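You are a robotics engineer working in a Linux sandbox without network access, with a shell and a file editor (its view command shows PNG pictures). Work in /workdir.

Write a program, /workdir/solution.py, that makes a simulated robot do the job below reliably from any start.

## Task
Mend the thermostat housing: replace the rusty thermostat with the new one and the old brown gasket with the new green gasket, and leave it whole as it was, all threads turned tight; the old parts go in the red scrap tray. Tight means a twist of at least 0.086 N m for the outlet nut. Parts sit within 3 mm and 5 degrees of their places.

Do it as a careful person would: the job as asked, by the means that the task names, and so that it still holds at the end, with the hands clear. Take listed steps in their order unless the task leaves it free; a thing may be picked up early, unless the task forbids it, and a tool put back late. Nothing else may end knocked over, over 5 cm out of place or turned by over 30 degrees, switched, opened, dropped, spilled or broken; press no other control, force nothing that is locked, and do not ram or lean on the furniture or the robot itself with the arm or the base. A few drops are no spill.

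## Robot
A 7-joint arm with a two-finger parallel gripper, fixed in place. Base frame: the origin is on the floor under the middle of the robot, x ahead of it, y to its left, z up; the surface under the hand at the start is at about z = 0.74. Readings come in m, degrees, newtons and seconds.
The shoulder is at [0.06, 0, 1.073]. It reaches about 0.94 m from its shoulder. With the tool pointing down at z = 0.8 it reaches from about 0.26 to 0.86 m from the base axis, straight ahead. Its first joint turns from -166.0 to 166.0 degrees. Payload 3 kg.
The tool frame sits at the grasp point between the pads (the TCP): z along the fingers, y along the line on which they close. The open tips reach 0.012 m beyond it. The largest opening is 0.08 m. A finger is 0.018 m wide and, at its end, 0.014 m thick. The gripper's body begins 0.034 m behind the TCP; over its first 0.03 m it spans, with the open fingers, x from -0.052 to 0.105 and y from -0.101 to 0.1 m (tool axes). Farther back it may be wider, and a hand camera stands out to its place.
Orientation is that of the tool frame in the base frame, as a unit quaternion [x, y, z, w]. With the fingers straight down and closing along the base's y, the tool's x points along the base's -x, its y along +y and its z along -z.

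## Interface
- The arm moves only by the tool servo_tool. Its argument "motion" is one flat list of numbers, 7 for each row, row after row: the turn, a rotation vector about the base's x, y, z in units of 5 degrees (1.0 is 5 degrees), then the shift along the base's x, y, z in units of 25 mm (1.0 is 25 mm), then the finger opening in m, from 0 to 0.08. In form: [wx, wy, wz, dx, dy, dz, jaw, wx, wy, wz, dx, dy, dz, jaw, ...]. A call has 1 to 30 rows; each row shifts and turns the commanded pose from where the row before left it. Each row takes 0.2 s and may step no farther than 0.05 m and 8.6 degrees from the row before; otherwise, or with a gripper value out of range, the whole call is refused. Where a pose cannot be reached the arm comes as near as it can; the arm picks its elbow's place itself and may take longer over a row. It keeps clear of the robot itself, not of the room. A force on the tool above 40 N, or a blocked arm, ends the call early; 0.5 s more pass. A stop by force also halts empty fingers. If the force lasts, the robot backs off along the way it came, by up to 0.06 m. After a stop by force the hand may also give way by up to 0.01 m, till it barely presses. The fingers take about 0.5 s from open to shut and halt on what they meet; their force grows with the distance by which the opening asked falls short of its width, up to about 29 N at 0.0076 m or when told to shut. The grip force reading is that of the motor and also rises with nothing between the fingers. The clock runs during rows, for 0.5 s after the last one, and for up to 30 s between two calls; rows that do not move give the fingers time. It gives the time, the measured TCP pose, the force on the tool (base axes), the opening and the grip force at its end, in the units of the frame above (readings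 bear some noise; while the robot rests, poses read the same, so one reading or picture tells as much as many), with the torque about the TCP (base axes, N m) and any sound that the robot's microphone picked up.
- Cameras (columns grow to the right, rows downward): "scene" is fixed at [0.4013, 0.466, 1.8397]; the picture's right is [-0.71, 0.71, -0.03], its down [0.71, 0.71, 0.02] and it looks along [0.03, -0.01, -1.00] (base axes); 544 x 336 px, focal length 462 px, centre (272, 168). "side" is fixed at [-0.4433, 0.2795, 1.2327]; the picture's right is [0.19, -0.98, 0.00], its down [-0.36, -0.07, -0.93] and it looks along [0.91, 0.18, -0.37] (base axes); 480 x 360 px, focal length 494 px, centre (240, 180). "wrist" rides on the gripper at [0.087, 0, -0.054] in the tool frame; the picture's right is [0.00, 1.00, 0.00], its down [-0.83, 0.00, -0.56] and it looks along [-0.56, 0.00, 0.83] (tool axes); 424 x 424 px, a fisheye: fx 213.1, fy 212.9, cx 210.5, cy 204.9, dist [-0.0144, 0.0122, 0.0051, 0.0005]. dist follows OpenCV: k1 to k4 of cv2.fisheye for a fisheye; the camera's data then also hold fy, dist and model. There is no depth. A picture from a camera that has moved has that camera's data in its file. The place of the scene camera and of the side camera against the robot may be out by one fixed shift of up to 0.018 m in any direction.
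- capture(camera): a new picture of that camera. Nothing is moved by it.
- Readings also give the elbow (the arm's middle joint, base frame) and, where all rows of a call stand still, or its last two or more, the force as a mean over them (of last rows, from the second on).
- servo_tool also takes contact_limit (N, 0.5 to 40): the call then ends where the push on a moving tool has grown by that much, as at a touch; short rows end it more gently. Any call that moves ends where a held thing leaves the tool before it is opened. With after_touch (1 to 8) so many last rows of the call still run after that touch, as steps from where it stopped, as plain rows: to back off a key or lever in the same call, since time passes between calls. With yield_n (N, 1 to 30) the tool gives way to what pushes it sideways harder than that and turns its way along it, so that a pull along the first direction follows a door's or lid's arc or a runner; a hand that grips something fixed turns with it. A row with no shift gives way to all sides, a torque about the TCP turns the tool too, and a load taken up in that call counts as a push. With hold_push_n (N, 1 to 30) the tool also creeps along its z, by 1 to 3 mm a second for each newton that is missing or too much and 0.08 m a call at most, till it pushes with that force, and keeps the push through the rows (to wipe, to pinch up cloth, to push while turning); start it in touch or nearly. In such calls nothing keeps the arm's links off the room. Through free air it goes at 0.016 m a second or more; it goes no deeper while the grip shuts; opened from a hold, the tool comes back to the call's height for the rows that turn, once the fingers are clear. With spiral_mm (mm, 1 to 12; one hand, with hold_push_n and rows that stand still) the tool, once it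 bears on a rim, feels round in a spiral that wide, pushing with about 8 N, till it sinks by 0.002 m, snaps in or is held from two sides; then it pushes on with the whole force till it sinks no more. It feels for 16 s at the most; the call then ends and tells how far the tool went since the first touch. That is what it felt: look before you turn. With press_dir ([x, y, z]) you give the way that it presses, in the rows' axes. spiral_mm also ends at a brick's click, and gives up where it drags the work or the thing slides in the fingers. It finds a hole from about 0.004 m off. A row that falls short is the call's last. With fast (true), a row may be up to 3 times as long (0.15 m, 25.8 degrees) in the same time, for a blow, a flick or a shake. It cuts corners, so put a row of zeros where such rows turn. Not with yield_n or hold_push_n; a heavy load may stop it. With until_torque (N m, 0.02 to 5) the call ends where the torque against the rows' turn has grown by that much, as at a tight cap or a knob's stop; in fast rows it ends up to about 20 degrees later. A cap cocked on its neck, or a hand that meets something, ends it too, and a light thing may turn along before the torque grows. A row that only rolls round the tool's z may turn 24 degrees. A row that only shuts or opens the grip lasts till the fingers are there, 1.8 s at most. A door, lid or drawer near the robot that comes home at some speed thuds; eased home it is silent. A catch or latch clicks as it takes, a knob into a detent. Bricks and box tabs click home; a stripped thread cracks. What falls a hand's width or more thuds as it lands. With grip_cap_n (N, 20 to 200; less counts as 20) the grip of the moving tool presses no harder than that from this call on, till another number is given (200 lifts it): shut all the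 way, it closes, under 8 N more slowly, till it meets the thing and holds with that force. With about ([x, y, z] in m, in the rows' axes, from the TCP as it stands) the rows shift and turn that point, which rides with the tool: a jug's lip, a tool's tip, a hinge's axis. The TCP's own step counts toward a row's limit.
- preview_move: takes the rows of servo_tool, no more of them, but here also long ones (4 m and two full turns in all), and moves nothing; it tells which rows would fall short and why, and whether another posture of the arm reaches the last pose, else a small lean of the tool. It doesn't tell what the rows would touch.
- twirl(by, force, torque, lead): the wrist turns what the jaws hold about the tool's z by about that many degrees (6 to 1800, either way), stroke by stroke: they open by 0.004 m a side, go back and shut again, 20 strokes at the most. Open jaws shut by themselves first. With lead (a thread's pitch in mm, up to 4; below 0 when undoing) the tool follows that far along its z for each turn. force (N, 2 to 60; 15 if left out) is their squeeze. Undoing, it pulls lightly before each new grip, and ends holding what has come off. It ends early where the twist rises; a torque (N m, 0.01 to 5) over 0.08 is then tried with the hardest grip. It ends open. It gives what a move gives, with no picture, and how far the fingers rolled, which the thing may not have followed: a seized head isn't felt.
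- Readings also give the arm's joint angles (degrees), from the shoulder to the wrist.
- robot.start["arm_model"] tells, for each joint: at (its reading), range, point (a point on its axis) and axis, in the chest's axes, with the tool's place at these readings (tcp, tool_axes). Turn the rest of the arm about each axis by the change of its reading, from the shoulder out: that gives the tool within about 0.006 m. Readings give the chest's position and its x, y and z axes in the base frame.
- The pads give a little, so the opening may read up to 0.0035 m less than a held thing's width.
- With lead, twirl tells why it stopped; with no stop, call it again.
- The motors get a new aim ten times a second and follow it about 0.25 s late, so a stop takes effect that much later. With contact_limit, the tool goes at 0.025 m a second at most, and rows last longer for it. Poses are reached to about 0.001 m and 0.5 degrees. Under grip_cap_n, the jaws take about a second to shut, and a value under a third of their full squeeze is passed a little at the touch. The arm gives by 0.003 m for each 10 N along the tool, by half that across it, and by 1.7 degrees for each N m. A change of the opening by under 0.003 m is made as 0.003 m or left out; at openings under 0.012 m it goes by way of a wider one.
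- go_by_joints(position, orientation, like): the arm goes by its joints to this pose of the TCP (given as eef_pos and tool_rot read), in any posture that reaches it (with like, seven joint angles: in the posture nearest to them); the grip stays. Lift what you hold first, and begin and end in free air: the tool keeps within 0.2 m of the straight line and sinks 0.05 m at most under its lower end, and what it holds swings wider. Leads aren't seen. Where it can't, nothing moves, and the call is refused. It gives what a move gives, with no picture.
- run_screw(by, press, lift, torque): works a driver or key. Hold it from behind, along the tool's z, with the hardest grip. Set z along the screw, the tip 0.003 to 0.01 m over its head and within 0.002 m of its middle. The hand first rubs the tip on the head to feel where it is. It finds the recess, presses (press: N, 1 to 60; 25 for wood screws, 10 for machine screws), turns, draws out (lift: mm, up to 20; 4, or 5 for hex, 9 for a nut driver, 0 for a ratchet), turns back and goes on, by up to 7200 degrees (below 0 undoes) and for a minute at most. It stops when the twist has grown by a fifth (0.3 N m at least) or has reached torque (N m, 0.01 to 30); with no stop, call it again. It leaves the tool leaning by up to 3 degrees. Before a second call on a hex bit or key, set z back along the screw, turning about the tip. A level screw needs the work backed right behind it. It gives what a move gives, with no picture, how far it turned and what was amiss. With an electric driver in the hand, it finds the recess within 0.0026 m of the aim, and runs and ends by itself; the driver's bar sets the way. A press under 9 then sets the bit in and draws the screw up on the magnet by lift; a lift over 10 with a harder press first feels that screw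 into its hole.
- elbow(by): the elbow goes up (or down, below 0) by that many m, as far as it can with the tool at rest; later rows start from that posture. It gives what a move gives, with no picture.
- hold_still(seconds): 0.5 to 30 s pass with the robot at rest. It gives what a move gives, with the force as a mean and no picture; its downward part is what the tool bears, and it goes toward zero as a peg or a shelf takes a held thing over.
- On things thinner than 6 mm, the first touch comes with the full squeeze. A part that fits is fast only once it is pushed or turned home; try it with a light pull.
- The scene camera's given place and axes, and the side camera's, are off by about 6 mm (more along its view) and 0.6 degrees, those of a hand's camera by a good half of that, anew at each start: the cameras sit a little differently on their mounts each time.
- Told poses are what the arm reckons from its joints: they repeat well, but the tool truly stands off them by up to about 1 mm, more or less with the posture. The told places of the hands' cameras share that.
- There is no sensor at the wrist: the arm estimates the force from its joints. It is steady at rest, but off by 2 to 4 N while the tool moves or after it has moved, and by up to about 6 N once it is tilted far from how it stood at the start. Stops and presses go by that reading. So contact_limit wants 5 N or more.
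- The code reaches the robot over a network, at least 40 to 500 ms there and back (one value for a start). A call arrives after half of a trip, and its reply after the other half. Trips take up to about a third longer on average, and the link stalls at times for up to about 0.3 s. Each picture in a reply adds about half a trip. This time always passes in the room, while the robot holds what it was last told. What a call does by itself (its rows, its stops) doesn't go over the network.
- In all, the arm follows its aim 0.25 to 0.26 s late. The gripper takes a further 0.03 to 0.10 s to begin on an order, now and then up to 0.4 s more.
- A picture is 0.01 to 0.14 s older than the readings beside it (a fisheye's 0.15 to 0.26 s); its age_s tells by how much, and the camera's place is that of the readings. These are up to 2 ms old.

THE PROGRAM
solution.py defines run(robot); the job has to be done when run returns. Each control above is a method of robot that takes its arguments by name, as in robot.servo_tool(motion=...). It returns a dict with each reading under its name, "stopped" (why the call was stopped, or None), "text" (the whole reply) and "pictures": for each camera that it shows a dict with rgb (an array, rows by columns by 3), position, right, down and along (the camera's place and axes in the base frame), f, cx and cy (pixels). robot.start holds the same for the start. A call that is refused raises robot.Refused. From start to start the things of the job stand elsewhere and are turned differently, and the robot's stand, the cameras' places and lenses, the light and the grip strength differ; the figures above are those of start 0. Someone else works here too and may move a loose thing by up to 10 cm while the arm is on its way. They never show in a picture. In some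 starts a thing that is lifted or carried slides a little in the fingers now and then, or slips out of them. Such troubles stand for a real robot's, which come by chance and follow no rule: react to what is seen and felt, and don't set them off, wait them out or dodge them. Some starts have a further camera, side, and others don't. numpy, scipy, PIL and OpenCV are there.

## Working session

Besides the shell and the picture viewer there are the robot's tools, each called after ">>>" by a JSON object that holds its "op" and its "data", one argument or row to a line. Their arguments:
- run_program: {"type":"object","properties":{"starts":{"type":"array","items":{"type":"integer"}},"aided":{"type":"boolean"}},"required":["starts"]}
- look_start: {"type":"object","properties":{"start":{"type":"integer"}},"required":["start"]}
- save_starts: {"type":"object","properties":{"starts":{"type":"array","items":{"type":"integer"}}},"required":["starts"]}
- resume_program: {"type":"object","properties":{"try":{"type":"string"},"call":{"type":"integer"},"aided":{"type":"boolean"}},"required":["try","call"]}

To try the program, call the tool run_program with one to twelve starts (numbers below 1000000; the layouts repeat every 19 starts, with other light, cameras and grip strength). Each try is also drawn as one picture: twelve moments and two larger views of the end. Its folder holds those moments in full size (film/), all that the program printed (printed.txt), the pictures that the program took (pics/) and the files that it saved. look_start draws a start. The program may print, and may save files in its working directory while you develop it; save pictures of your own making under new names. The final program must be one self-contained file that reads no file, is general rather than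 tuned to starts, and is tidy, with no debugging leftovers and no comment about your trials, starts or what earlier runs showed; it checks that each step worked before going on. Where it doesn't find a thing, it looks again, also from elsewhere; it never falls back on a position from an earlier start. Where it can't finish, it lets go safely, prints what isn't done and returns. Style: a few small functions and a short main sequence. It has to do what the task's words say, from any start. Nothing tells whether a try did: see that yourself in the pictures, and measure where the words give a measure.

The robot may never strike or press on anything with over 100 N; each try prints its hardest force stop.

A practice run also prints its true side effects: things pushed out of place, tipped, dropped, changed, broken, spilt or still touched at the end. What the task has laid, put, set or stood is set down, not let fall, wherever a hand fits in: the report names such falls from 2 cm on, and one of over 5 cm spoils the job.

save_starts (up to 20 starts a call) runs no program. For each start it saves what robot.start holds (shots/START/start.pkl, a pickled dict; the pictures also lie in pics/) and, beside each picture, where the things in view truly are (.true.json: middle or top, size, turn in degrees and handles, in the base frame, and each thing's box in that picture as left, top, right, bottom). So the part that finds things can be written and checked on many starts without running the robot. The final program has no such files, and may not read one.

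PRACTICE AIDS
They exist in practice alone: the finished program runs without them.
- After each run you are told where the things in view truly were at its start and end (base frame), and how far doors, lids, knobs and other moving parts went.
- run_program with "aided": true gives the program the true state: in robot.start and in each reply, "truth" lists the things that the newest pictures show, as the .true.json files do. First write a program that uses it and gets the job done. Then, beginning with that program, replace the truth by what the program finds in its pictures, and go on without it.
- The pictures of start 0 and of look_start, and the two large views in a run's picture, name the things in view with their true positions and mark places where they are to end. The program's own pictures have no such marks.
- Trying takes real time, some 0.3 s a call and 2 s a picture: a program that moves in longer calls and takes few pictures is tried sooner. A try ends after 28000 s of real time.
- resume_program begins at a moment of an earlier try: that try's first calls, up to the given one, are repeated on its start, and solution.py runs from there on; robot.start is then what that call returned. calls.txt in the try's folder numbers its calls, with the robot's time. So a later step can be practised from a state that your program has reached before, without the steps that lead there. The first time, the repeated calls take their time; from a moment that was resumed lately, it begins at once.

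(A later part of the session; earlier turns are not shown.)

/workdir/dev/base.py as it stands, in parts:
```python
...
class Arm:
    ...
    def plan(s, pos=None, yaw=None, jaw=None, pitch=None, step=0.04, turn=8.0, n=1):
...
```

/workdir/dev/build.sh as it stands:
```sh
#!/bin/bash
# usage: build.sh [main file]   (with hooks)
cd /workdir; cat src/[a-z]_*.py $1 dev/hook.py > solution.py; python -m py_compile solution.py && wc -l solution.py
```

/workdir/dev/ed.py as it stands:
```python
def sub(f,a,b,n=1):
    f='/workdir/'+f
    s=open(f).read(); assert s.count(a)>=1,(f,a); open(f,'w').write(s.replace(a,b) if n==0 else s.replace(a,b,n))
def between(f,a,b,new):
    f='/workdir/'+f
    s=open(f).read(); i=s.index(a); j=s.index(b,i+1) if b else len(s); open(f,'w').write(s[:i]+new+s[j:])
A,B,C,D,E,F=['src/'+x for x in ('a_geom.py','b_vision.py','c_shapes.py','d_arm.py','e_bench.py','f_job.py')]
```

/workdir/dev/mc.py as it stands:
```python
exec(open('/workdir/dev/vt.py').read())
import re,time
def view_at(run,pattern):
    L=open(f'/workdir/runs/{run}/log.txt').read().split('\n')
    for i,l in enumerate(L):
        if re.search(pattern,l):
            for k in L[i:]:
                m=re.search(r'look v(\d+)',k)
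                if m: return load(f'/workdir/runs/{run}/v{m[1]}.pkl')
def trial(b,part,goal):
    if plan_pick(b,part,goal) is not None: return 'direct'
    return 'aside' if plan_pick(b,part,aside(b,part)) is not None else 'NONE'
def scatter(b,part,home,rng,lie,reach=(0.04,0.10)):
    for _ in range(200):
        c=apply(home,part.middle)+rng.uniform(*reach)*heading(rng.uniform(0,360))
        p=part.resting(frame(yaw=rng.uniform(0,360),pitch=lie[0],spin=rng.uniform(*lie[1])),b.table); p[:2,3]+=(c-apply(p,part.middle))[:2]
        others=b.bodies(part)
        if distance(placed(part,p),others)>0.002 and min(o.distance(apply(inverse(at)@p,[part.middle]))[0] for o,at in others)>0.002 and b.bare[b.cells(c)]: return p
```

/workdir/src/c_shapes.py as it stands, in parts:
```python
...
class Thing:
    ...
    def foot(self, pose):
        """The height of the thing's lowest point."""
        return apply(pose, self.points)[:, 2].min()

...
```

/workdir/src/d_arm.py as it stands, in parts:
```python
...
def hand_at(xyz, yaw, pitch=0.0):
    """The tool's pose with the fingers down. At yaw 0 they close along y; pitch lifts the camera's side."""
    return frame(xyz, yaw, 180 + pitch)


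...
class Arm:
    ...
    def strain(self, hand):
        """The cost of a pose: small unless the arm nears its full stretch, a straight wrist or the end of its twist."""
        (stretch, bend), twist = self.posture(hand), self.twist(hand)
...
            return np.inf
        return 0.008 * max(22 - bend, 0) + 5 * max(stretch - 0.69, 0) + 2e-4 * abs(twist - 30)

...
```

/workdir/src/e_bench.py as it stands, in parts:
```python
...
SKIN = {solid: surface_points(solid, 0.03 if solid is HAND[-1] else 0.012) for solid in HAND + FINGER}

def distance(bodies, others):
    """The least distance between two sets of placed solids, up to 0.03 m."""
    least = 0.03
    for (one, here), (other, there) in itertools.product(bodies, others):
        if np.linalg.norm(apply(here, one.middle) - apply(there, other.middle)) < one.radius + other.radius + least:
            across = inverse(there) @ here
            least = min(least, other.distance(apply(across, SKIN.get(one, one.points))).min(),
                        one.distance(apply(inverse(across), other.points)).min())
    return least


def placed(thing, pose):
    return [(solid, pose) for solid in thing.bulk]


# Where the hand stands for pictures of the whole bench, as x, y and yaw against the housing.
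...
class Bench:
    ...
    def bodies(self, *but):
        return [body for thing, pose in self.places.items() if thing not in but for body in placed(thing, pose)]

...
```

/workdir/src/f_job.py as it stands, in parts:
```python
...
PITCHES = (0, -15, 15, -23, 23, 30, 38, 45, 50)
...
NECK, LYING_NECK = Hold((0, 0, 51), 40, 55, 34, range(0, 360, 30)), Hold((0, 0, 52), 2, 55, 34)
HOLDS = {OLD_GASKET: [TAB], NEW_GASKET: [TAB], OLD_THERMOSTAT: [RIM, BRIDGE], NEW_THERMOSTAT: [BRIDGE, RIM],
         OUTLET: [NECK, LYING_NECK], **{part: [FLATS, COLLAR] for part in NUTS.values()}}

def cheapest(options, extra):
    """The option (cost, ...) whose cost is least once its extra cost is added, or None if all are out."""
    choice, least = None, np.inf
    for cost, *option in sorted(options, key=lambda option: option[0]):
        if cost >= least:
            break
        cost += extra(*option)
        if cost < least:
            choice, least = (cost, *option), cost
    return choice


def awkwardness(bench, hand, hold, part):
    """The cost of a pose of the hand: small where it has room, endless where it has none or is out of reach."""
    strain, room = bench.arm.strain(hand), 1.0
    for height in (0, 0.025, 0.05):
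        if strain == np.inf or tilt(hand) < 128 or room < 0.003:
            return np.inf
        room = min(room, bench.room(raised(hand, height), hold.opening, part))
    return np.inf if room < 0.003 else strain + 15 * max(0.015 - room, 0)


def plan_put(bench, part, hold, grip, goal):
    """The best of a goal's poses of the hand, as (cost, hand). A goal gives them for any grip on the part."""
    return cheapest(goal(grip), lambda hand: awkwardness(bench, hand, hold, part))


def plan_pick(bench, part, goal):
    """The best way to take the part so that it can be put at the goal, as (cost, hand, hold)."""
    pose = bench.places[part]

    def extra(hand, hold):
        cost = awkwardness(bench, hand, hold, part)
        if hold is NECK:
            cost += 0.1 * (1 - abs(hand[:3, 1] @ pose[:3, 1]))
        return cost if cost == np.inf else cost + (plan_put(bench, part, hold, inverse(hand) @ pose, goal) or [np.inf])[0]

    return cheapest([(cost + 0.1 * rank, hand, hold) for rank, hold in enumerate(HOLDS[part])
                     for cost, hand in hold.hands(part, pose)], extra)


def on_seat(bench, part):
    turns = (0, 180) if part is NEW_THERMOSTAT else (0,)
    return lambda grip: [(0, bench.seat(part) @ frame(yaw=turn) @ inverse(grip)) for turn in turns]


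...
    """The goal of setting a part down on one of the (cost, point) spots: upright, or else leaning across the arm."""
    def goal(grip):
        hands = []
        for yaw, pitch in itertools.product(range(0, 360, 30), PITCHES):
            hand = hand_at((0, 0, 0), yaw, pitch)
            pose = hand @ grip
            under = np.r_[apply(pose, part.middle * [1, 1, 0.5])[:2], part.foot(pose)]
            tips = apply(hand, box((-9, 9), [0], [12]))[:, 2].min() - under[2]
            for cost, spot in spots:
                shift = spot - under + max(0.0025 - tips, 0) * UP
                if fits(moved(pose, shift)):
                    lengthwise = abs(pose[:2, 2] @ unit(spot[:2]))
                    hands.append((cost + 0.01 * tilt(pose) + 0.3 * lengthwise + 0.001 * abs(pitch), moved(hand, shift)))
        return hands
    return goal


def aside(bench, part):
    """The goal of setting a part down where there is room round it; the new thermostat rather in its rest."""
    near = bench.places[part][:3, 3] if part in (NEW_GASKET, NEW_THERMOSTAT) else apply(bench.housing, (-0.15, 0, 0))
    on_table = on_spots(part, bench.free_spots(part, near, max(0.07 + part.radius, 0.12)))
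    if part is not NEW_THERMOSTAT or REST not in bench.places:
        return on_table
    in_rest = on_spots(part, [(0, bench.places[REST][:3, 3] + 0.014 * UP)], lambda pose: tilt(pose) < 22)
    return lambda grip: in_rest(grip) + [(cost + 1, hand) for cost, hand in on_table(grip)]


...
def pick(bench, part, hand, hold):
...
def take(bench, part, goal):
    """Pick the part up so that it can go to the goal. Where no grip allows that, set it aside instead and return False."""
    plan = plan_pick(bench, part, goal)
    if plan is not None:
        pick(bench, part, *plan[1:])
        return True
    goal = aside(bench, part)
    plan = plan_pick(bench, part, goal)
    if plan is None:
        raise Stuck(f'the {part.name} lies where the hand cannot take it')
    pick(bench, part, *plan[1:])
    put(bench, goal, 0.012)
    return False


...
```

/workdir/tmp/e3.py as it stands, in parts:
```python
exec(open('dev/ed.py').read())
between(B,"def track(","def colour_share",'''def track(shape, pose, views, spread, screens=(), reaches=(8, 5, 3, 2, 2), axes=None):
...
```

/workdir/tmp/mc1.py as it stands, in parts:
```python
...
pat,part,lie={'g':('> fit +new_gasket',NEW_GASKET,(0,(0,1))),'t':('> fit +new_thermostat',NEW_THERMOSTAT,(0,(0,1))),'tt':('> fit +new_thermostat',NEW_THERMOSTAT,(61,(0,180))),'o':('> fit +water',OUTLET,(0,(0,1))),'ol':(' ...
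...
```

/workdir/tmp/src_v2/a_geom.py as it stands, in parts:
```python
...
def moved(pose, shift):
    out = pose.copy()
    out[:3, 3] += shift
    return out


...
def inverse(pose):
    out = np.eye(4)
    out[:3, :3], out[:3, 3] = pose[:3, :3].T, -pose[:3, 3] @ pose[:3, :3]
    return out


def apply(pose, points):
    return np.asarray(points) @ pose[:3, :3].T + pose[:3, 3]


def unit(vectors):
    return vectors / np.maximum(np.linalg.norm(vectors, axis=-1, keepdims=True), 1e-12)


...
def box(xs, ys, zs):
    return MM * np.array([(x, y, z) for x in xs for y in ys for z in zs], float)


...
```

```bash
cd /workdir && cat > tmp/e4.py <<'E'
exec(open('dev/ed.py').read())
between(E,"def distance(","def placed(",'''def distance(bodies, others):
    """The least distance between two sets of placed solids, up to 0.03 m."""
    least = 0.03
    if bodies and others:
        ours, theirs = [np.array([(*apply(pose, body.middle), body.radius) for body, pose in group]) for group in (bodies, others)]
        gaps = np.linalg.norm(ours[:, None, :3] - theirs[:, :3], axis=2) - ours[:, 3:] - theirs[:, 3]
        for i, j in np.argwhere(gaps < least):
            (one, here), (other, there) = bodies[i], others[j]
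            across = inverse(there) @ here
            least = min(least, other.distance(apply(across, SKIN.get(one, one.points))).min(),
                        one.distance(apply(inverse(across), other.points)).min())
    return least


''')
between(F,"def cheapest(","def awkwardness",'''def cheapest(options, price):
    """The option with the least price, as (price, ...), or None. Each starts with a lower bound, and these rise."""
    choice, least = None, np.inf
    for option in options:
        if option[0] >= least - 0.02:
            break
        cost = price(*option)
        if cost < least:
            choice, least = (cost, *option[1:]), cost
    return choice


''')
between(F,"def plan_put(","def on_seat(",'''def plan_put(bench, part, hold, grip, goal):
    """The best of a goal's poses of the hand, as (cost, hand). For any grip, a goal gives them by rising cost."""
    return cheapest(goal(grip), lambda cost, hand: cost + awkwardness(bench, hand, hold, part))


def plan_pick(bench, part, goal):
    """The best way to take the part so that it can be put at the goal, as (cost, hand, hold, cost of the hold)."""
    pose, options = bench.places[part], []
    for rank, hold in enumerate(HOLDS[part]):
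        for cost, hand in hold.hands(part, pose):
            cost += 0.1 * rank + 0.1 * (hold is NECK) * (1 - abs(hand[:3, 1] @ pose[:3, 1])) + bench.arm.strain(hand)
            if cost < np.inf:
                options.append((cost + next(iter(goal(inverse(hand) @ pose)), [np.inf])[0], hand, hold, cost))

    def price(_, hand, hold, cost):
        cost += awkwardness(bench, hand, hold, part)
        return cost if cost == np.inf else cost + (plan_put(bench, part, hold, inverse(hand) @ pose, goal) or [np.inf])[0]

    return cheapest(sorted(options, key=lambda option: option[0]), price)


''')
between(F,"def on_spots(","def aside(",'''def on_spots(part, spots, fits=lambda pose: True):
    """The goal of setting a part down on one of the (cost, point) spots: upright, or else leaning across the arm."""
    ways = list(itertools.product(range(0, 360, 30), PITCHES))
    hands = np.array([hand_at((0, 0, 0), yaw, pitch) for yaw, pitch in ways])
    tips = (box((-9, 9), [0], [12]) @ hands[:, 2, :3].T).min(axis=0)
    points = np.reshape([point for _, point in spots], (-1, 3))
    base = np.add.outer([0.001 * abs(pitch) for _, pitch in ways], [cost for cost, _ in spots])

    def goal(grip):
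        poses = hands @ grip
        costs = base + 0.57 * np.arccos(poses[:, 2, 2:3].clip(-1, 1)) + 0.3 * np.abs(poses[:, :2, 2] @ unit(points[:, :2]).T)
        for i, j in zip(*np.unravel_index(costs.argsort(axis=None), costs.shape)):
            under = apply(poses[i], part.middle * [1, 1, 0.5])
            shift = points[j] - [*under[:2], min(part.foot(poses[i]), tips[i] - 0.0025)]
            if fits(moved(poses[i], shift)):
                yield costs[i, j], moved(hands[i], shift)
    return goal


''')
sub(F,"    return lambda grip: in_rest(grip) + [(cost + 1, hand) for cost, hand in on_table(grip)]","    return lambda grip: itertools.chain(in_rest(grip), ((cost + 1, hand) for cost, hand in on_table(grip)))")
sub(F,"pick(bench, part, *plan[1:])","pick(bench, part, *plan[1:3])",0)
E
python tmp/e4.py && dev/build.sh && (for k in tt; do OMP_NUM_THREADS=1 timeout 500 python tmp/mc1.py $k 12; done > tmp/o1.txt 2>&1 &  for k in n nl nu; do OMP_NUM_THREADS=1 timeout 180 python tmp/mc1.py $k 8; done > tmp/o2.txt 2>&1; wait); cat tmp/o1.txt tmp/o2.txt
```

```text
1580 solution.py
015_start10 1 (R0.55 ousing 21)
015_start12 1 (R0.69 p tray 6)
015_start4 1 (R0.86  30)
015_start6 2 (R0.85 eaflet 16) (R0.86  30)
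015_start8 1 (R0.57 t rest 3)
015_start9 3 (R0.76 ousing 19) (R0.69 p tray 20) (R0.74 ousing 3)
014_start18 2 (R0.87  30) (R0.86  30)
tt {'aside': 169, 'NONE': 11} 87
015_start11 1 (R0.56 ousing 10)
015_start4 2 (R0.57 ousing 4) (R0.56 ousing 21)
015_start6 1 (R0.56 ousing 11)
n {'direct': 91, 'aside': 17, 'NONE': 4} 22
015_start10 1 (R0.44 ht nut 16)
015_start11 3 (R0.55  30) (R0.56 ousing 8) (R0.57 ousing 17)
015_start12 2 (R0.47  30) (R0.51 ousing 25)
015_start4 7 (R0.53  30) (R0.53  30) (R0.55 ousing 18) (R0.62 ousing 19) (R0.57 ousing 3) (R0.56 ousing 20)
015_start6 1 (R0.56 ousing 10)
015_start8 3 (R0.49 p tray 23) (R0.49 p tray 12) (R0.50 p tray 7)
015_start9 2 (R0.55 ousing 22) (R0.55 ousing 27)
014_start18 4 (R0.50 ousing 17) (R0.52 t rest 8) (R0.49 ousing 14) (R0.55 ousing 12)
nl {'aside': 89, 'NONE': 23} 73
```

```bash
cd /workdir; ls; wc -l src/*.py; cat dev/build.sh; cat src/a_geom.py src/b_vision.py
```

```text
__pycache__
dev
pics
runs
shots
solution.py
src
start0
tmp
  126 src/a_geom.py
  242 src/b_vision.py
  121 src/c_shapes.py
  145 src/d_arm.py
  351 src/e_bench.py
  518 src/f_job.py
 1503 total
#!/bin/bash
# usage: build.sh [main file]   (with hooks)
cd /workdir; cat src/[a-z]_*.py $1 dev/hook.py > solution.py; python -m py_compile solution.py && wc -l solution.py
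import contextlib
import itertools

import cv2
import numpy as np
from scipy import ndimage
from scipy.spatial import ConvexHull, cKDTree
from scipy.spatial.transform import Rotation as Rot

MM = 0.001
UP = np.array([0.0, 0.0, 1.0])


# ---------------------------------------------------------------- geometry

def frame(xyz=(0, 0, 0), yaw=0.0, pitch=0.0, spin=0.0):
    """A pose (4 x 4): turned by yaw about z, by pitch about the new y and by spin about the new z."""
    pose = np.eye(4)
    pose[:3, :3] = Rot.from_euler('ZYZ', [yaw, pitch, spin], degrees=True).as_matrix()
    pose[:3, 3] = xyz
    return pose


def nudged(pose, by):
    """The pose shifted by by[:3] and turned about its own origin by by[3:] (degrees), in outer axes."""
    out = pose.copy()
    out[:3, :3] = cv2.Rodrigues(np.radians(by[3:6]))[0] @ pose[:3, :3]
    out[:3, 3] += by[:3]
    return out


def moved(pose, shift):
    out = pose.copy()
    out[:3, 3] += shift
    return out


def raised(pose, height):
    return moved(pose, height * UP)


def inverse(pose):
    out = np.eye(4)
    out[:3, :3], out[:3, 3] = pose[:3, :3].T, -pose[:3, 3] @ pose[:3, :3]
    return out


def apply(pose, points):
    return np.asarray(points) @ pose[:3, :3].T + pose[:3, 3]


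def unit(vectors):
    return vectors / np.maximum(np.linalg.norm(vectors, axis=-1, keepdims=True), 1e-12)


def bearing(vector):
    return np.degrees(np.arctan2(vector[1], vector[0]))


def heading(degrees):
    return np.array([np.cos(np.radians(degrees)), np.sin(np.radians(degrees)), 0.0])


def wrap(angle, period=360.0):
    return (angle + period / 2) % period - period / 2


def tilt(pose):
    return np.degrees(np.arccos(np.clip(pose[2, 2], -1, 1)))


def apart(one, other):
    """The distance between the origins of two poses."""
    return np.linalg.norm(one[:3, 3] - other[:3, 3])


def lathe(*profile, at=(0, 0), sides=32):
    """Points on circles, each given as (radius, height) in mm."""
    turn = np.arange(sides) * 2 * np.pi / sides
    return MM * np.vstack([np.c_[at[0] + r * np.cos(turn), at[1] + r * np.sin(turn), np.full(sides, z)]
                           for r, z in profile])


def box(xs, ys, zs):
    return MM * np.array([(x, y, z) for x in xs for y in ys for z in zs], float)


class Solid:
    """A convex body, given by points that span it."""

    def __init__(self, *points):
        self.points = np.vstack(points)
        flat = np.linalg.matrix_rank(self.points - self.points[0], tol=1e-7) < 3
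        self.planes = None if flat else np.unique(ConvexHull(self.points).equations.round(6), axis=0)
        self.middle = (self.points.min(axis=0) + self.points.max(axis=0)) / 2
        self.radius = np.linalg.norm(self.points - self.middle, axis=1).max()

    def distance(self, points):
        """How far outside the body each point lies (a lower bound near its corners)."""
        return (points @ self.planes[:, :3].T + self.planes[:, 3]).max(axis=1)

    def entry(self, eye, points):
        """Where the ray from the eye through each point enters the body, as a share of the way to that point."""
        if self.planes is None:
            return np.full(len(points), np.inf)
        start = self.planes[:, :3] @ eye + self.planes[:, 3] + 0.05 * MM
        slope = (points - eye) @ self.planes[:, :3].T
        where = -start / np.where(np.abs(slope) < 1e-12, 1e-12, slope)
        enter = np.where(slope < 0, where, 0).max(axis=1)
        return np.where(enter < np.where(slope >= 0, where, np.inf).min(axis=1), enter, np.inf)

    def rim(self, eye, spacing):
        """Points round the body's outline as seen from the eye, and the way it runs at each."""
        look = unit(self.middle - eye)
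        across = unit(np.cross(look, np.eye(3)[np.abs(look).argmin()]))
        rays = self.points - eye
        flat = np.c_[rays @ across, rays @ np.cross(look, across)] / np.maximum(rays @ look, 1e-4)[:, None]
        corners = self.points[cv2.convexHull(flat.astype(np.float32), returnPoints=False)[:, 0]]
        sides = np.roll(corners, -1, axis=0) - corners
        sights = unit(corners - eye)
        ends = np.r_[0, np.cumsum(np.linalg.norm(np.roll(sights, -1, axis=0) - sights, axis=1))]
        count = max(int(ends[-1] / spacing), 8)
        marks = (np.arange(count) + 0.5) * ends[-1] / count
        side = np.searchsorted(ends, marks) - 1
        points = corners[side] + sides[side] * ((marks - ends[side]) / np.diff(ends)[side])[:, None]
        return points, unit(sides[side])


# ---------------------------------------------------------------- pictures

class View:
    """A picture with its camera. Colours are held as shares of the table's colour."""

    def __init__(self, picture, mount=np.zeros(6), hand=None, gap=0.0):
        rgb = picture['rgb'].astype(np.float32)
        self.colour = rgb / table_colour(rgb)
        self.told = np.eye(4)
        self.told[:3, :3] = Rot.from_matrix(np.c_[picture['right'], picture['down'], picture['along']]).as_matrix()
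        self.told[:3, 3] = picture['position']
        self.focal = np.array([picture['f'], picture.get('fy', picture['f'])])
        self.centre = np.array([picture['cx'], picture['cy']])
        self.dist = np.array(picture['dist'], float) if picture.get('model') == 'fisheye' else None
        self.pose = self.mounted(mount)
        self.hand, self.gap = hand, gap
        self.fingers = [] if hand is None else fingers(hand, gap, FINGER_SHADOW)
        red, green, blue = np.moveaxis(cv2.GaussianBlur(self.colour, (0, 0), 1.0), 2, 0)
        light = (red + green + blue) / 3 + 0.01
        self.tones = light, (blue - red) / light, (green - red) / light
        grid = np.dstack(np.meshgrid(np.arange(light.shape[1]), np.arange(light.shape[0])))
        self.open = self.shows(grid) & ~self.covered(self.fingers)

    def mounted(self, mount):
        return self.told @ nudged(np.eye(4), mount)

    def pixels(self, points):
        """Where points given in the camera's frame show in the picture."""
        if self.dist is None:
            return self.centre + self.focal * points[:, :2] / np.maximum(points[:, 2:], 1e-6)
        radius = np.maximum(np.hypot(points[:, 0], points[:, 1]), 1e-12)
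        angle = np.minimum(np.arctan2(radius, points[:, 2]), 1.6)
        bent = angle * np.polyval([*self.dist[::-1], 1.0], angle ** 2)
        return self.centre + self.focal * points[:, :2] * (bent / radius)[:, None]

    def project(self, points):
        return self.pixels(apply(inverse(self.pose), points))

    def on_level(self, pixel, height):
        """The point at that height which shows at this pixel."""
        flat = (np.asarray(pixel, float) - self.centre) / self.focal
        if self.dist is not None:
            flat = cv2.fisheye.undistortPoints(flat[None, None], np.eye(3), self.dist)[0, 0]
        ray = self.pose[:3, :3] @ [*flat, 1.0]
        return self.pose[:3, 3] + ray * (height - self.pose[2, 3]) / min(ray[2], -1e-3)

    def shows(self, pixels):
        """Whether pixels lie in the picture, inside the lens's circle and clear of the hand's body."""
        inside = ((pixels > 3) & (pixels < np.array(self.colour.shape[1::-1]) - 4)).all(axis=-1)
        if self.dist is None:
            return inside
        across, down = np.moveaxis(pixels - self.centre, -1, 0)
        return inside & (np.hypot(across, down) < 218) & (down < 146 - across ** 2 / 900)

    def blocked(self, points, screens):
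        """For each point, the share of the way from the camera at which one of the placed solids is first met."""
        first = np.full(len(points), np.inf)
        for body, pose in screens:
            local = inverse(pose)
            first = np.minimum(first, body.entry(apply(local, self.pose[:3, 3]), apply(local, points)))
        return first

    def covered(self, screens):
        """The pixels that show these placed solids, and a narrow border round them."""
        mask = np.zeros(self.colour.shape[:2], np.uint8)
        for body, pose in screens:
            rim, _ = body.rim(apply(inverse(pose), self.pose[:3, 3]), 0.02)
            cv2.fillPoly(mask, [np.rint(self.project(apply(pose, rim))).astype(np.int32)], 1)
        return cv2.dilate(mask, np.ones((5, 5))) > 0

    def sample(self, pixels):
        spots = pixels.reshape(-1, 2).T[::-1]
        layers = [ndimage.map_coordinates(self.colour[..., i], spots, order=1, mode='nearest') for i in range(3)]
        return np.stack(layers, axis=-1).reshape(*pixels.shape[:-1], 3)

    def mask(self, test):
        """The pixels whose brightness, blueness and greenness (both against red) pass the test."""
        return test(*self.tones) & self.open


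def table_colour(rgb):
    """The colour of the lit table, whose tint is the commonest among the bright and faintly warm ones."""
    pixels = cv2.blur(rgb, (5, 5))[::3, ::3].reshape(-1, 3) + 1
    tint = np.log(pixels[:, [0, 2]] / pixels[:, 1:2])
    near = (pixels.sum(axis=1) > 180) & (np.abs(tint[:, 0]) < 0.2) & (np.abs(tint[:, 1] + 0.22) < 0.25)
    if near.sum() < 100:
        return np.percentile(pixels, 75, axis=0)
    for _ in range(3):
        off = np.linalg.norm(tint - np.median(tint[near], axis=0), axis=1)
        near &= off <= np.percentile(off[near], 70)
    return np.percentile(pixels[near], 70, axis=0)


class Outline:
    """Solids whose common outline shows as a step in `shade`, a mix of red, green and blue that is higher inside.

    Solids without a shade show no useful edge; they only hide others.
    """

    def __init__(self, shade, *solids):
        self.shade, self.solids = shade, solids


def edge_points(view, shape, to_camera, screens):
    """Points on a shape's outlines: in its frame, in the picture, their outward normals and shades.

    Only those that show are given; the last value counts the hidden ones too.
    """
    eye = inverse(to_camera)[:3, 3]
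    found = []
    for outline in shape:
        if outline.shade is None:
            continue
        for solid in outline.solids:
            rim, way = solid.rim(eye, 2.5 / view.focal[0])
            keep = np.ones(len(rim), bool)
            for other in shape:
                for body in other.solids:
                    if body is not solid:
                        keep &= body.entry(eye, rim) > (9 if other is outline else 0.99)
            found.append(np.c_[rim, way, np.tile(outline.shade, (len(rim), 1))][keep])
    points, ways, shades = np.hsplit(np.vstack(found), 3)
    seen = apply(to_camera, points)
    pixels = view.pixels(seen)
    way = unit(view.pixels(apply(to_camera, points + 1e-5 * ways)) - pixels)
    shown = view.shows(pixels) & (view.blocked(apply(view.pose, seen), screens) > 0.97)
    return points[shown], pixels[shown], np.c_[way[:, 1], -way[:, 0]][shown], shades[shown], len(shown)


def find_edges(view, pixels, normals, shades, reach):
    """How far outward of each pixel the step in shade lies, and how far that finding can be trusted (0 to 1)."""
    offsets = np.arange(-reach - 3, reach + 3.1, 0.5)
    line = (view.sample(pixels[:, None] + offsets[:, None] * normals[:, None]) * shades[:, None]).sum(axis=2)
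    slope = -7 * ndimage.gaussian_filter1d(line, 1.6, axis=1, order=1)[:, 5:-5]
    offsets = offsets[5:-5]
    peak = np.zeros(slope.shape, bool)
    peak[:, 1:-1] = (slope[:, 1:-1] >= slope[:, :-2]) & (slope[:, 1:-1] > slope[:, 2:])
    most = np.where(peak, slope * np.exp(-0.5 * (offsets / reach) ** 2), -9).argmax(axis=1).clip(1, len(offsets) - 2)
    rows = np.arange(len(most))
    left, top, right = slope[rows, most - 1], slope[rows, most], slope[rows, most + 1]
    fine = (0.25 * (left - right) / np.minimum(left - 2 * top + right, -1e-9)).clip(-0.25, 0.25)
    return offsets[most] + fine, np.where(peak[rows, most], (top - 0.08) / 0.2, 0).clip(0, 1)


def fit_edges(sights, spread, reaches=(8, 5, 3, 2, 2)):
    """Find the numbers that lay shapes on their edges in pictures.

    A sight is (view, shape, function from the numbers to the shape's pose in the camera, screens).
    `spread` tells how far from zero each number is likely to be. Returns the numbers and the match:
    the share of the visible outline that lies on an edge.
    """
    spread = np.asarray(spread, float)
    free = np.flatnonzero(spread)
    numbers = np.zeros(len(spread))
    for reach in reaches:
        marks, trust, whole = [], [], 0
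        for view, shape, place, screens in sights:
            points, pixels, normals, shades, count = edge_points(view, shape, place(numbers), screens)
            offset, sure = find_edges(view, pixels, normals, shades, reach)
            marks.append((view, place, points, pixels + offset[:, None] * normals, normals))
            trust.extend(sure)
            whole += count

        def misses(trial):
            return np.concatenate([((view.pixels(apply(place(trial), points)) - edges) * normals).sum(axis=1)
                                   for view, place, points, edges, normals in marks])

        miss = misses(numbers)
        slopes = 1e3 * np.stack([misses(numbers + 1e-3 * np.diag(spread)[i]) - miss for i in free], axis=1)
        step = np.zeros(len(free))
        for width in np.geomspace(reach, max(reach / 4, 0.8), 5):
            weight = trust / (1 + ((miss + slopes @ step) / width) ** 2) ** 2 / max(reach / 2, 1) ** 2
            step = -np.linalg.solve(slopes.T @ (slopes * weight[:, None]) + np.eye(len(free)),
                                    slopes.T @ (weight * miss) + numbers[free] / spread[free])
        numbers[free] += step * spread[free]
    return numbers, (trust * np.exp(-0.5 * (miss + slopes @ step) ** 2)).sum() / max(len(miss) + 3, 0.6 * whole)


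def track(shape, pose, views, spread, screens=(), reaches=(8, 5, 3, 2, 2), axes=None):
    """Move a pose onto the shape's edges in the views, by about `spread` (mm along and degrees about the axes).

    Returns the match and the new pose.
    """
    axes = frame(pose[:3, 3]) if axes is None else axes
    local = inverse(axes) @ pose
    sights = [(view, shape, lambda by, seen=inverse(view.pose) @ axes: seen @ nudged(np.eye(4), by) @ local,
               [*view.fingers, *screens]) for view in views]
    by, match = fit_edges(sights, np.multiply(spread, [MM, MM, MM, 1, 1, 1]), reaches)
    return match, axes @ nudged(np.eye(4), by) @ local


def best(matches):
    return max(matches, key=lambda entry: entry[0])


def colour_share(thing, pose, view):
    """How much of what the view would show of the thing in that pose has the thing's colour."""
    area = view.covered([(solid, pose) for solid in thing.bulk]) & view.open
    return (view.mask(thing.colour) & area).sum() / (area.sum() + 20)


def blobs(thing, view, level, screens):
    """The middles of patches that could be the thing by colour and size, with and without the known things."""
    mask = cv2.morphologyEx(view.mask(thing.colour).astype(np.uint8), cv2.MORPH_CLOSE, np.ones((3, 3)))
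    found = []
    for pixels in (mask * ~view.covered(screens), mask):
        _, _, stats, middles = cv2.connectedComponentsWithStats(pixels)
        for (_, _, width, height, area), middle in zip(stats[1:], middles[1:]):
            size = thing.radius * view.focal[0] / np.linalg.norm(view.on_level(middle, level) - view.pose[:3, 3])
            fits = area > max(0.12 * size ** 2, 5) and 0.5 * size < max(width, height) < 5 * size
            if fits and all(np.linalg.norm(middle - other) > 0.3 * size for other in found):
                found.append(middle)
    return found


def guesses(thing, view, pixel, level, yaw=0.0):
    """For each way in which the thing can lie on that level, the pose near the pixel that suits the picture best."""
    centre = view.on_level(pixel, level + thing.middle[2])
    size = thing.radius * view.focal[0] / np.linalg.norm(centre - view.pose[:3, 3])
    blur = max(0.05 * size, 1.0)
    smooth = cv2.GaussianBlur(view.colour, (0, 0), blur)
    slopes = -3 * blur * np.stack([np.gradient(smooth, axis=1), np.gradient(smooth, axis=0)], axis=-1)
    steps = np.arange(-0.6 * size, 0.6 * size, 1.3 * blur)
    shifts = np.dstack(np.meshgrid(steps, steps)).reshape(-1, 2)
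    for poses in thing.lies:
        top = (0.0, None)
        for turned in poses:
            pose = frame(yaw=yaw) @ turned
            height = level + apply(pose, thing.middle)[2]
            pose[:3, 3] += view.on_level(pixel, height) - apply(pose, thing.middle)
            _, pixels, normals, shades, _ = edge_points(view, thing.shape, inverse(view.pose) @ pose, view.fingers)
            some = slice(None, None, len(pixels) // 60 + 1)
            spots = np.rint(pixels[some, None] + shifts).astype(int).clip(0, np.array(smooth.shape[1::-1]) - 1)
            steps_up = np.einsum('psca,pc,pa->ps', slopes[spots[..., 1], spots[..., 0]], shades[some], normals[some])
            score = steps_up.clip(0, 0.5).sum(axis=0) / (len(spots) + 5)
            if score.max() > top[0]:
                pose[:3, 3] += view.on_level(pixel + shifts[score.argmax()], height) - apply(pose, thing.middle)
                top = (score.max(), pose)
        if top[0] > 0.1:
            yield top[1]
```

```bash
cd /workdir; cat src/c_shapes.py src/d_arm.py
```

```text
# ---------------------------------------------------------------- the things
# Sizes are in mm. A thing's frame has its origin in the middle of its underside and z up when it stands as it
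# should. On the housing x points away from the gasket's tab and y along the line through the studs.

DARK, BROWN, GREY = np.array([-0.7, -0.7, -0.7]), np.array([-2.6, 1.2, -0.6]), np.array([-2.2, -0.6, 1.0])
GREEN, BLUE, RED = np.array([-2.5, 2.5, 0.0]), np.array([-2.0, 0.0, 2.0]), np.array([2.0, -2.0, 0.0])
STUD_Y, STUD_TOP, FLANGE_TOP = 52, 94, 70
LEANS = 20  # degrees of tilt up to which a thing counts as standing


class Thing:
    """What a thing looks like, the room it takes, and the ways it can lie, each as (pitch, spins, yaws).

    It looks the same when turned by `period`, and counts as found where its outline matches better than `sure`.
    """

    def __init__(self, name, shape, colour, ways, bulk=None, period=180, sure=0.55):
        self.name, self.shape, self.colour, self.period, self.sure = name, shape, colour, period, sure
        self.bulk = bulk or [solid for outline in shape for solid in outline.solids if solid.planes is not None]
        self.points = np.vstack([solid.points for solid in self.bulk])
        self.middle = (self.points.min(axis=0) + self.points.max(axis=0)) / 2
        self.radius = np.abs(self.points - self.middle).max()
        self.lies = [[self.resting(frame(yaw=yaw, pitch=pitch, spin=spin), 0.0) for yaw in yaws for spin in spins]
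                     for pitch, spins, yaws in ways]

    def foot(self, pose):
        """The height of the thing's lowest point."""
        return apply(pose, self.points)[:, 2].min()

    def resting(self, pose, level):
        return raised(pose, level - self.foot(pose))


def flange(low, high):
    return Solid(lathe((36, low), (36, high)), *[lathe((12, low), (12, high), at=(0, y)) for y in (STUD_Y, -STUD_Y)])


def pipe(radius, length, height, yaw):
    return Solid(apply(frame((0, 0, height * MM), yaw, 90), lathe((radius, 0), (radius, length), sides=12)))


def gasket(name, shade, colour):
    holes = [lathe((24.6, 2))] + [lathe((4.6, 2), at=(0, y)) for y in (STUD_Y, -STUD_Y)]
    sheet = Outline(shade, flange(1, 2.6), Solid(box((-57, -30), (-8.7, 8.7), (1, 2.6))),
                    Solid(box((-57, -54.3), (-8.7, 8.7), (0, 17.5))))
    return Thing(name, [sheet, *[Outline(-shade, Solid(hole)) for hole in holes]], colour,
                 [(0, [0], range(0, 360, 8)), (-170.5, [0], range(0, 360, 8))], period=360, sure=0.45)


def thermostat(name, new):
    ring = Solid(lathe((25.8, 26.8), (26.8, 27.8), (26.8, 29.7), (25.8, 30.7)))
    cage = Solid(lathe((6, 0), (13, 4), (17, 26), sides=12))
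    valve = Solid(lathe((17.3, 30.8), (16, 34.4)))
    bridge = [Solid(box((s * 22, s * 20.5), (-6, 6), [31]), box((s * 9.5, s * 8), (-6, 6), [51])) for s in (1, -1)]
    bridge.append(Solid(box((-9.5, 9.5), (-6, 6), (49.5, 51))))
    if new:
        return Thing(name, [Outline(DARK, ring), Outline(-BLUE, valve), Outline(0.8 * BLUE, *bridge), Outline(None, cage)],
                     lambda light, blue, green: ((light < 0.45) | (blue < -0.3) | (blue > 0.05)) & (blue < 0.4) & (np.abs(green) < 0.45),
                     [(0, [0], range(0, 180, 12)), (61, [0, 60, 120], range(0, 360, 15))], sure=0.5)
    return Thing(name, [Outline(BROWN, ring), Outline(None, cage, Solid(lathe((14, 31), (6, 50), sides=12)))], is_brown,
                 [(0, [0], [0]), (61, [0], range(0, 360, 15))], [ring, cage, *bridge])


def nut(name):
    body = Outline(DARK, Solid(lathe((8.3, 0), (8.3, 1.6), sides=24)), Solid(lathe((7.4, 0), (7.4, 11.8), sides=6)))
    return Thing(name, [body], lambda light, blue, green: (light < 0.24) & (np.abs(blue) < 0.6),
                 [(0, [0], range(0, 60, 12)), (100, [30], range(0, 360, 15)), (180, [0], range(0, 60, 12))], period=60)


def is_brown(light, blue, green):
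    return (light < 0.48) & (green > -0.7) & (blue + green < -0.2)


def is_green(light, blue, green):
    return (green > 0.4) & (green > blue)


def is_table(light, blue, green):
    return (light > 0.4) & (blue < 0.04) & (blue > -0.17) & (np.abs(green + 0.04) < 0.09)


PLATE = Solid(box((-59.2, 59.2), (-84, 84), (0, 6.9)))
BOLTS = [Solid(lathe((8, 6.9), (8, 7.7), (6, 12.5), at=(x, y), sides=20)) for x in (46.9, -46.9) for y in (71.8, -71.8)]
CASTING = [flange(7, 14), Solid(lathe((31, 14), (31, 60), sides=16)), flange(60, FLANGE_TOP), pipe(16, 80, 38, 0),
           pipe(7, 58, 36, -135), pipe(8, 62, 36, 135),
           *[Solid(lathe((4, FLANGE_TOP), (4, STUD_TOP), at=(0, y), sides=12)) for y in (STUD_Y, -STUD_Y)]]
HOUSING = Thing('housing', [Outline(BLUE, PLATE), *[Outline(-BLUE, bolt) for bolt in BOLTS], Outline(None, *CASTING)],
                lambda light, blue, green: (blue > 0.55) & (blue > green + 0.3), [(0, [0], range(0, 180, 8))])
OUTLET = Thing('water outlet',
               [Outline(GREY, flange(0, 10.2), Solid(lathe((26.3, 10), (26.3, 24), (17, 34.4))),
                        Solid(lathe((17, 34), (17, 70))), Solid(lathe((17, 64.3), (18.5, 70), (17, 74)))),
                Outline(DARK, Solid(lathe((13.2, 74.1))))],
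               lambda light, blue, green: (light < 0.85) & (light > 0.25) & (blue > 0.05) & (blue < 0.4) & (np.abs(green) < 0.15),
               [(0, [0], range(0, 180, 8)), (106, [-25, 0, 25], range(0, 360, 10))])
OLD_GASKET, NEW_GASKET = gasket('old gasket', BROWN, is_brown), gasket('new gasket', GREEN, is_green)
OLD_THERMOSTAT, NEW_THERMOSTAT = thermostat('rusty thermostat', False), thermostat('new thermostat', True)
NUTS = {1: nut('left nut'), -1: nut('right nut')}
TRAY = Thing('scrap tray', [Outline(RED, Solid(*[lathe((9.5, 0), (11.7, 28.3), at=(x, y), sides=16) for x in (68, -68) for y in (98, -98)]))],
             lambda light, blue, green: (green < -0.9) & (blue < -0.9), [(0, [0], range(0, 180, 8))],
             [Solid(box((-80, 80), (-110, 110), (0, 4)))]
             + [Solid(box((s * 74, s * 80), (-110, 110), (0, 30))) for s in (1, -1)]
             + [Solid(box((-80, 80), (s * 104, s * 110), (0, 30))) for s in (1, -1)])
REST = Thing('thermostat rest', [Outline(-BLUE, Solid(box((-35, 35), (-35, 35), (0, 32)))), Outline(DARK, Solid(lathe((20, 32.1))))],
             lambda light, blue, green: (blue < -0.3) & (green > -0.45), [(0, [0], range(0, 90, 8))])
LEAFLET = Thing('leaflet', [Outline(None, Solid(box((0, 193), (-210, 210), [0]), box([135], (-210, 210), [265])))], None, [])

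SEATS = {OLD_THERMOSTAT: frame((0, 0, 0.040), 90), NEW_THERMOSTAT: frame((0, 0, 0.040), 90),
         OLD_GASKET: frame((0, 0, 0.070)), NEW_GASKET: frame((0, 0, 0.070)), OUTLET: frame((0, 0, 0.073)),
         **{part: frame((0, side * STUD_Y * MM, 0.083)) for side, part in NUTS.items()}}

# The hand in the tool's frame; a finger's y counts from the face of its pad.
PAD = [Outline(DARK, Solid(box((-10, 10), (0.1, 8.7), (-4.5, 8.3))))]
FINGER = [Solid(box((-9, 9), (0, 14), (-7, 12))), Solid(box((-10, 10), (7, 15), [-5]), box((-10, 10), (17, 28), (-24, -35)))]
FINGER_SHADOW = [Solid(box((-11, 11), (-1, 15), (-6, 10))), FINGER[1]]
HAND = [Solid(box((-18, 18), (-101, 101), [-34]), box((-32, 32), (-104, 104), (-50, -110))),
        Solid(box((-53, -20), (-35, 35), (-44, -100))),
        Solid(box([105], (-23, 23), [-41]), box([69], (-23, 23), [-65]), box((83, 120), (-23, 23), [-85]), box([119], (-23, 23), [-61])),
        Solid(box((20, 90), (-20, 20), (-72, -110))),
        Solid(lathe((55, -110), (65, -280), sides=12))]


# ---------------------------------------------------------------- the arm

class Mishap(Exception):
    """A step went wrong in a way that another try may mend."""


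class Stuck(Exception):
    """The job cannot be finished."""


def hand_at(xyz, yaw, pitch=0.0):
    """The tool's pose with the fingers down. At yaw 0 they close along y; pitch lifts the camera's side."""
    return frame(xyz, yaw, 180 + pitch)


def fingers(hand, gap, solids):
    return [(solid, hand @ frame(yaw=yaw) @ frame((0, gap / 2, 0))) for yaw in (0, 180) for solid in solids]


class Arm:
    """Moves the tool to poses, and keeps track of the commanded pose and of the grip."""

    def __init__(self, robot):
        self.robot, self.read = robot, robot.start
        self.shoulder = np.add(robot.start['chest position'], robot.start['arm_model']['point'][1])
        self.aim, self.jaw, self.held_width = self.pose, 0.08, 0.0

    @property
    def pose(self):
        pose = frame(self.read['eef_pos'])
        pose[:3, :3] = Rot.from_quat(self.read['tool_rot']).as_matrix()
        return pose

    @property
    def gap(self):
        return self.read['finger_gap']

    def twist(self, hand):
        """The hand's yaw against the line from the shoulder, counted the way the last joint turns."""
        return wrap(bearing(hand[:3, 1]) - 90 - bearing(hand[:3, 3] - self.shoulder) - 30) + 30

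    def posture(self, hand):
        """For a pose of the hand: the distance from shoulder to wrist, and the wrist's bend in degrees."""
        flange = hand[:3, 3] - 0.207 * hand[:3, 2] - self.shoulder
        along = flange @ hand[:3, 2]
        across = np.sqrt(flange @ flange - along ** 2) - 0.088
        stretch = np.hypot(across, along)
        forearm = np.arccos(min((0.0476 + stretch ** 2) / (0.7856 * stretch), 1))
        return stretch, np.degrees(np.arctan2(across, along) - forearm) - 12.1

    def strain(self, hand):
        """The cost of a pose: small unless the arm nears its full stretch, a straight wrist or the end of its twist."""
        (stretch, bend), twist = self.posture(hand), self.twist(hand)
        if not (0.22 < stretch < 0.707 and bend > 9 and -112 < twist < 192 and np.hypot(*hand[:2, 3]) > 0.3):
            return np.inf
        return 0.008 * max(22 - bend, 0) + 5 * max(stretch - 0.69, 0) + 2e-4 * abs(twist - 30)

    def between(self, start, goal, step, turn):
        """Poses from start to goal, about a step and a turn apart, drawn in where they would be out of reach."""
        yaws = [self.twist(hand) + bearing(hand[:3, 3] - self.shoulder) for hand in (start, goal)]
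        first, last = [Rot.from_matrix((frame(yaw=-yaw) @ hand)[:3, :3]) for yaw, hand in zip(yaws, (start, goal))]
        lean = (last * first.inv()).as_rotvec(degrees=True)
        count = max(apart(start, goal) / step, np.linalg.norm(lean + (yaws[1] - yaws[0]) * UP) / turn, 0.5)
        poses = [start]
        for share in np.linspace(0, 1, int(np.ceil(count)) + 1)[1:]:
            pose = frame(start[:3, 3] + share * (goal - start)[:3, 3], yaws[0] + share * (yaws[1] - yaws[0]))
            pose[:3, :3] = pose[:3, :3] @ (Rot.from_rotvec(share * lean, degrees=True) * first).as_matrix()
            poses.append(moved(pose, unit(self.shoulder - pose[:3, 3]) * [1, 1, 0] * 1.2 * max(self.posture(pose)[0] - 0.709, 0)))
        return poses

    def row(self, start, goal, share=1.0):
        turn = Rot.from_matrix(goal[:3, :3] @ start[:3, :3].T).as_rotvec(degrees=True)
        return [*(share * turn / 5), *(share * (goal - start)[:3, 3] / 0.025), self.jaw]

    def rows(self, goal=None, jaw=None, step=0.03, turn=7.5):
        """The rows that lead on from the commanded pose to the goal."""
        self.jaw = self.jaw if jaw is None else jaw
        poses = self.between(self.aim, self.aim if goal is None else goal, step, turn)
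        self.aim = poses[-1]
        return [self.row(start, end) for start, end in zip(poses, poses[1:])]

    def run(self, rows, **options):
        """Run rows. Returns whether they ended at a touch; any other stop, or a lost part, is a mishap."""
        for first in range(0, len(rows), 30):
            motion = [float(number) for row in rows[first:first + 30] for number in row]
            self.read = self.robot.servo_tool(motion=motion, **options)
            short = 'out of reach' in self.read['text']
            if short or self.read['stopped']:
                self.aim = self.pose
                break
        self.check_grip()
        if short or self.read['stopped'] and 'contact_limit' not in options:
            raise Mishap(self.read['stopped'] or 'the arm fell short of its goal')
        return bool(self.read['stopped'])

    def check_grip(self):
        if self.gap < self.held_width / 2:
            self.held_width = 0.0
            raise Mishap('the part slipped out of the fingers')

    def move(self, goal=None, jaw=None, **pace):
        self.run(self.rows(goal, jaw, **pace))

    def touch(self, goal, step=0.0015):
        """Go slowly toward the goal. Returns whether something was met on the way."""
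        return self.run(self.rows(goal, step=step), contact_limit=6)

    def correction(self):
        """A row that takes up most of the gap between the measured and the wanted pose."""
        if apart(self.pose, self.aim) > 0.015:
            self.aim = self.pose
            raise Mishap('the arm fell short of its goal')
        return [self.row(self.pose, self.aim, 0.8)]

    def settle(self):
        """Bring the free hand exactly to the wanted pose."""
        for _ in range(4):
            error = np.array(self.row(self.pose, self.aim))
            if np.abs(error[:3]).max() * 5 < 0.25 and np.abs(error[3:6]).max() * 0.025 < 0.3 * MM:
                break
            self.run(self.correction())

    def unwind(self, height):
        """If the wrist has turned over, go by the joints to that height in the usual posture."""
        joints, out = self.read['joint angles'], bearing(self.pose[:3, 3] - self.shoulder)
        if abs(joints[4]) > 110 or joints[5] < 0:
            hand = hand_at(0.5 * heading(out) + height * UP, out)
            self.read = self.robot.go_by_joints(position=hand[:3, 3].tolist(), like=[out, -15, 0, 135, 0, 55, 0],
                                                orientation=Rot.from_matrix(hand[:3, :3]).as_quat().tolist())
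            self.aim = self.pose

    def release(self, opening):
        self.held_width = 0.0
        self.move(jaw=opening)

    def wait(self, seconds):
        self.read = self.robot.hold_still(seconds=seconds)
        self.check_grip()

    def picture(self):
        """A picture from the hand, taken once the arm has come to rest."""
        self.wait(0.5)
        return self.robot.capture(camera='wrist')['pictures']['wrist']
```

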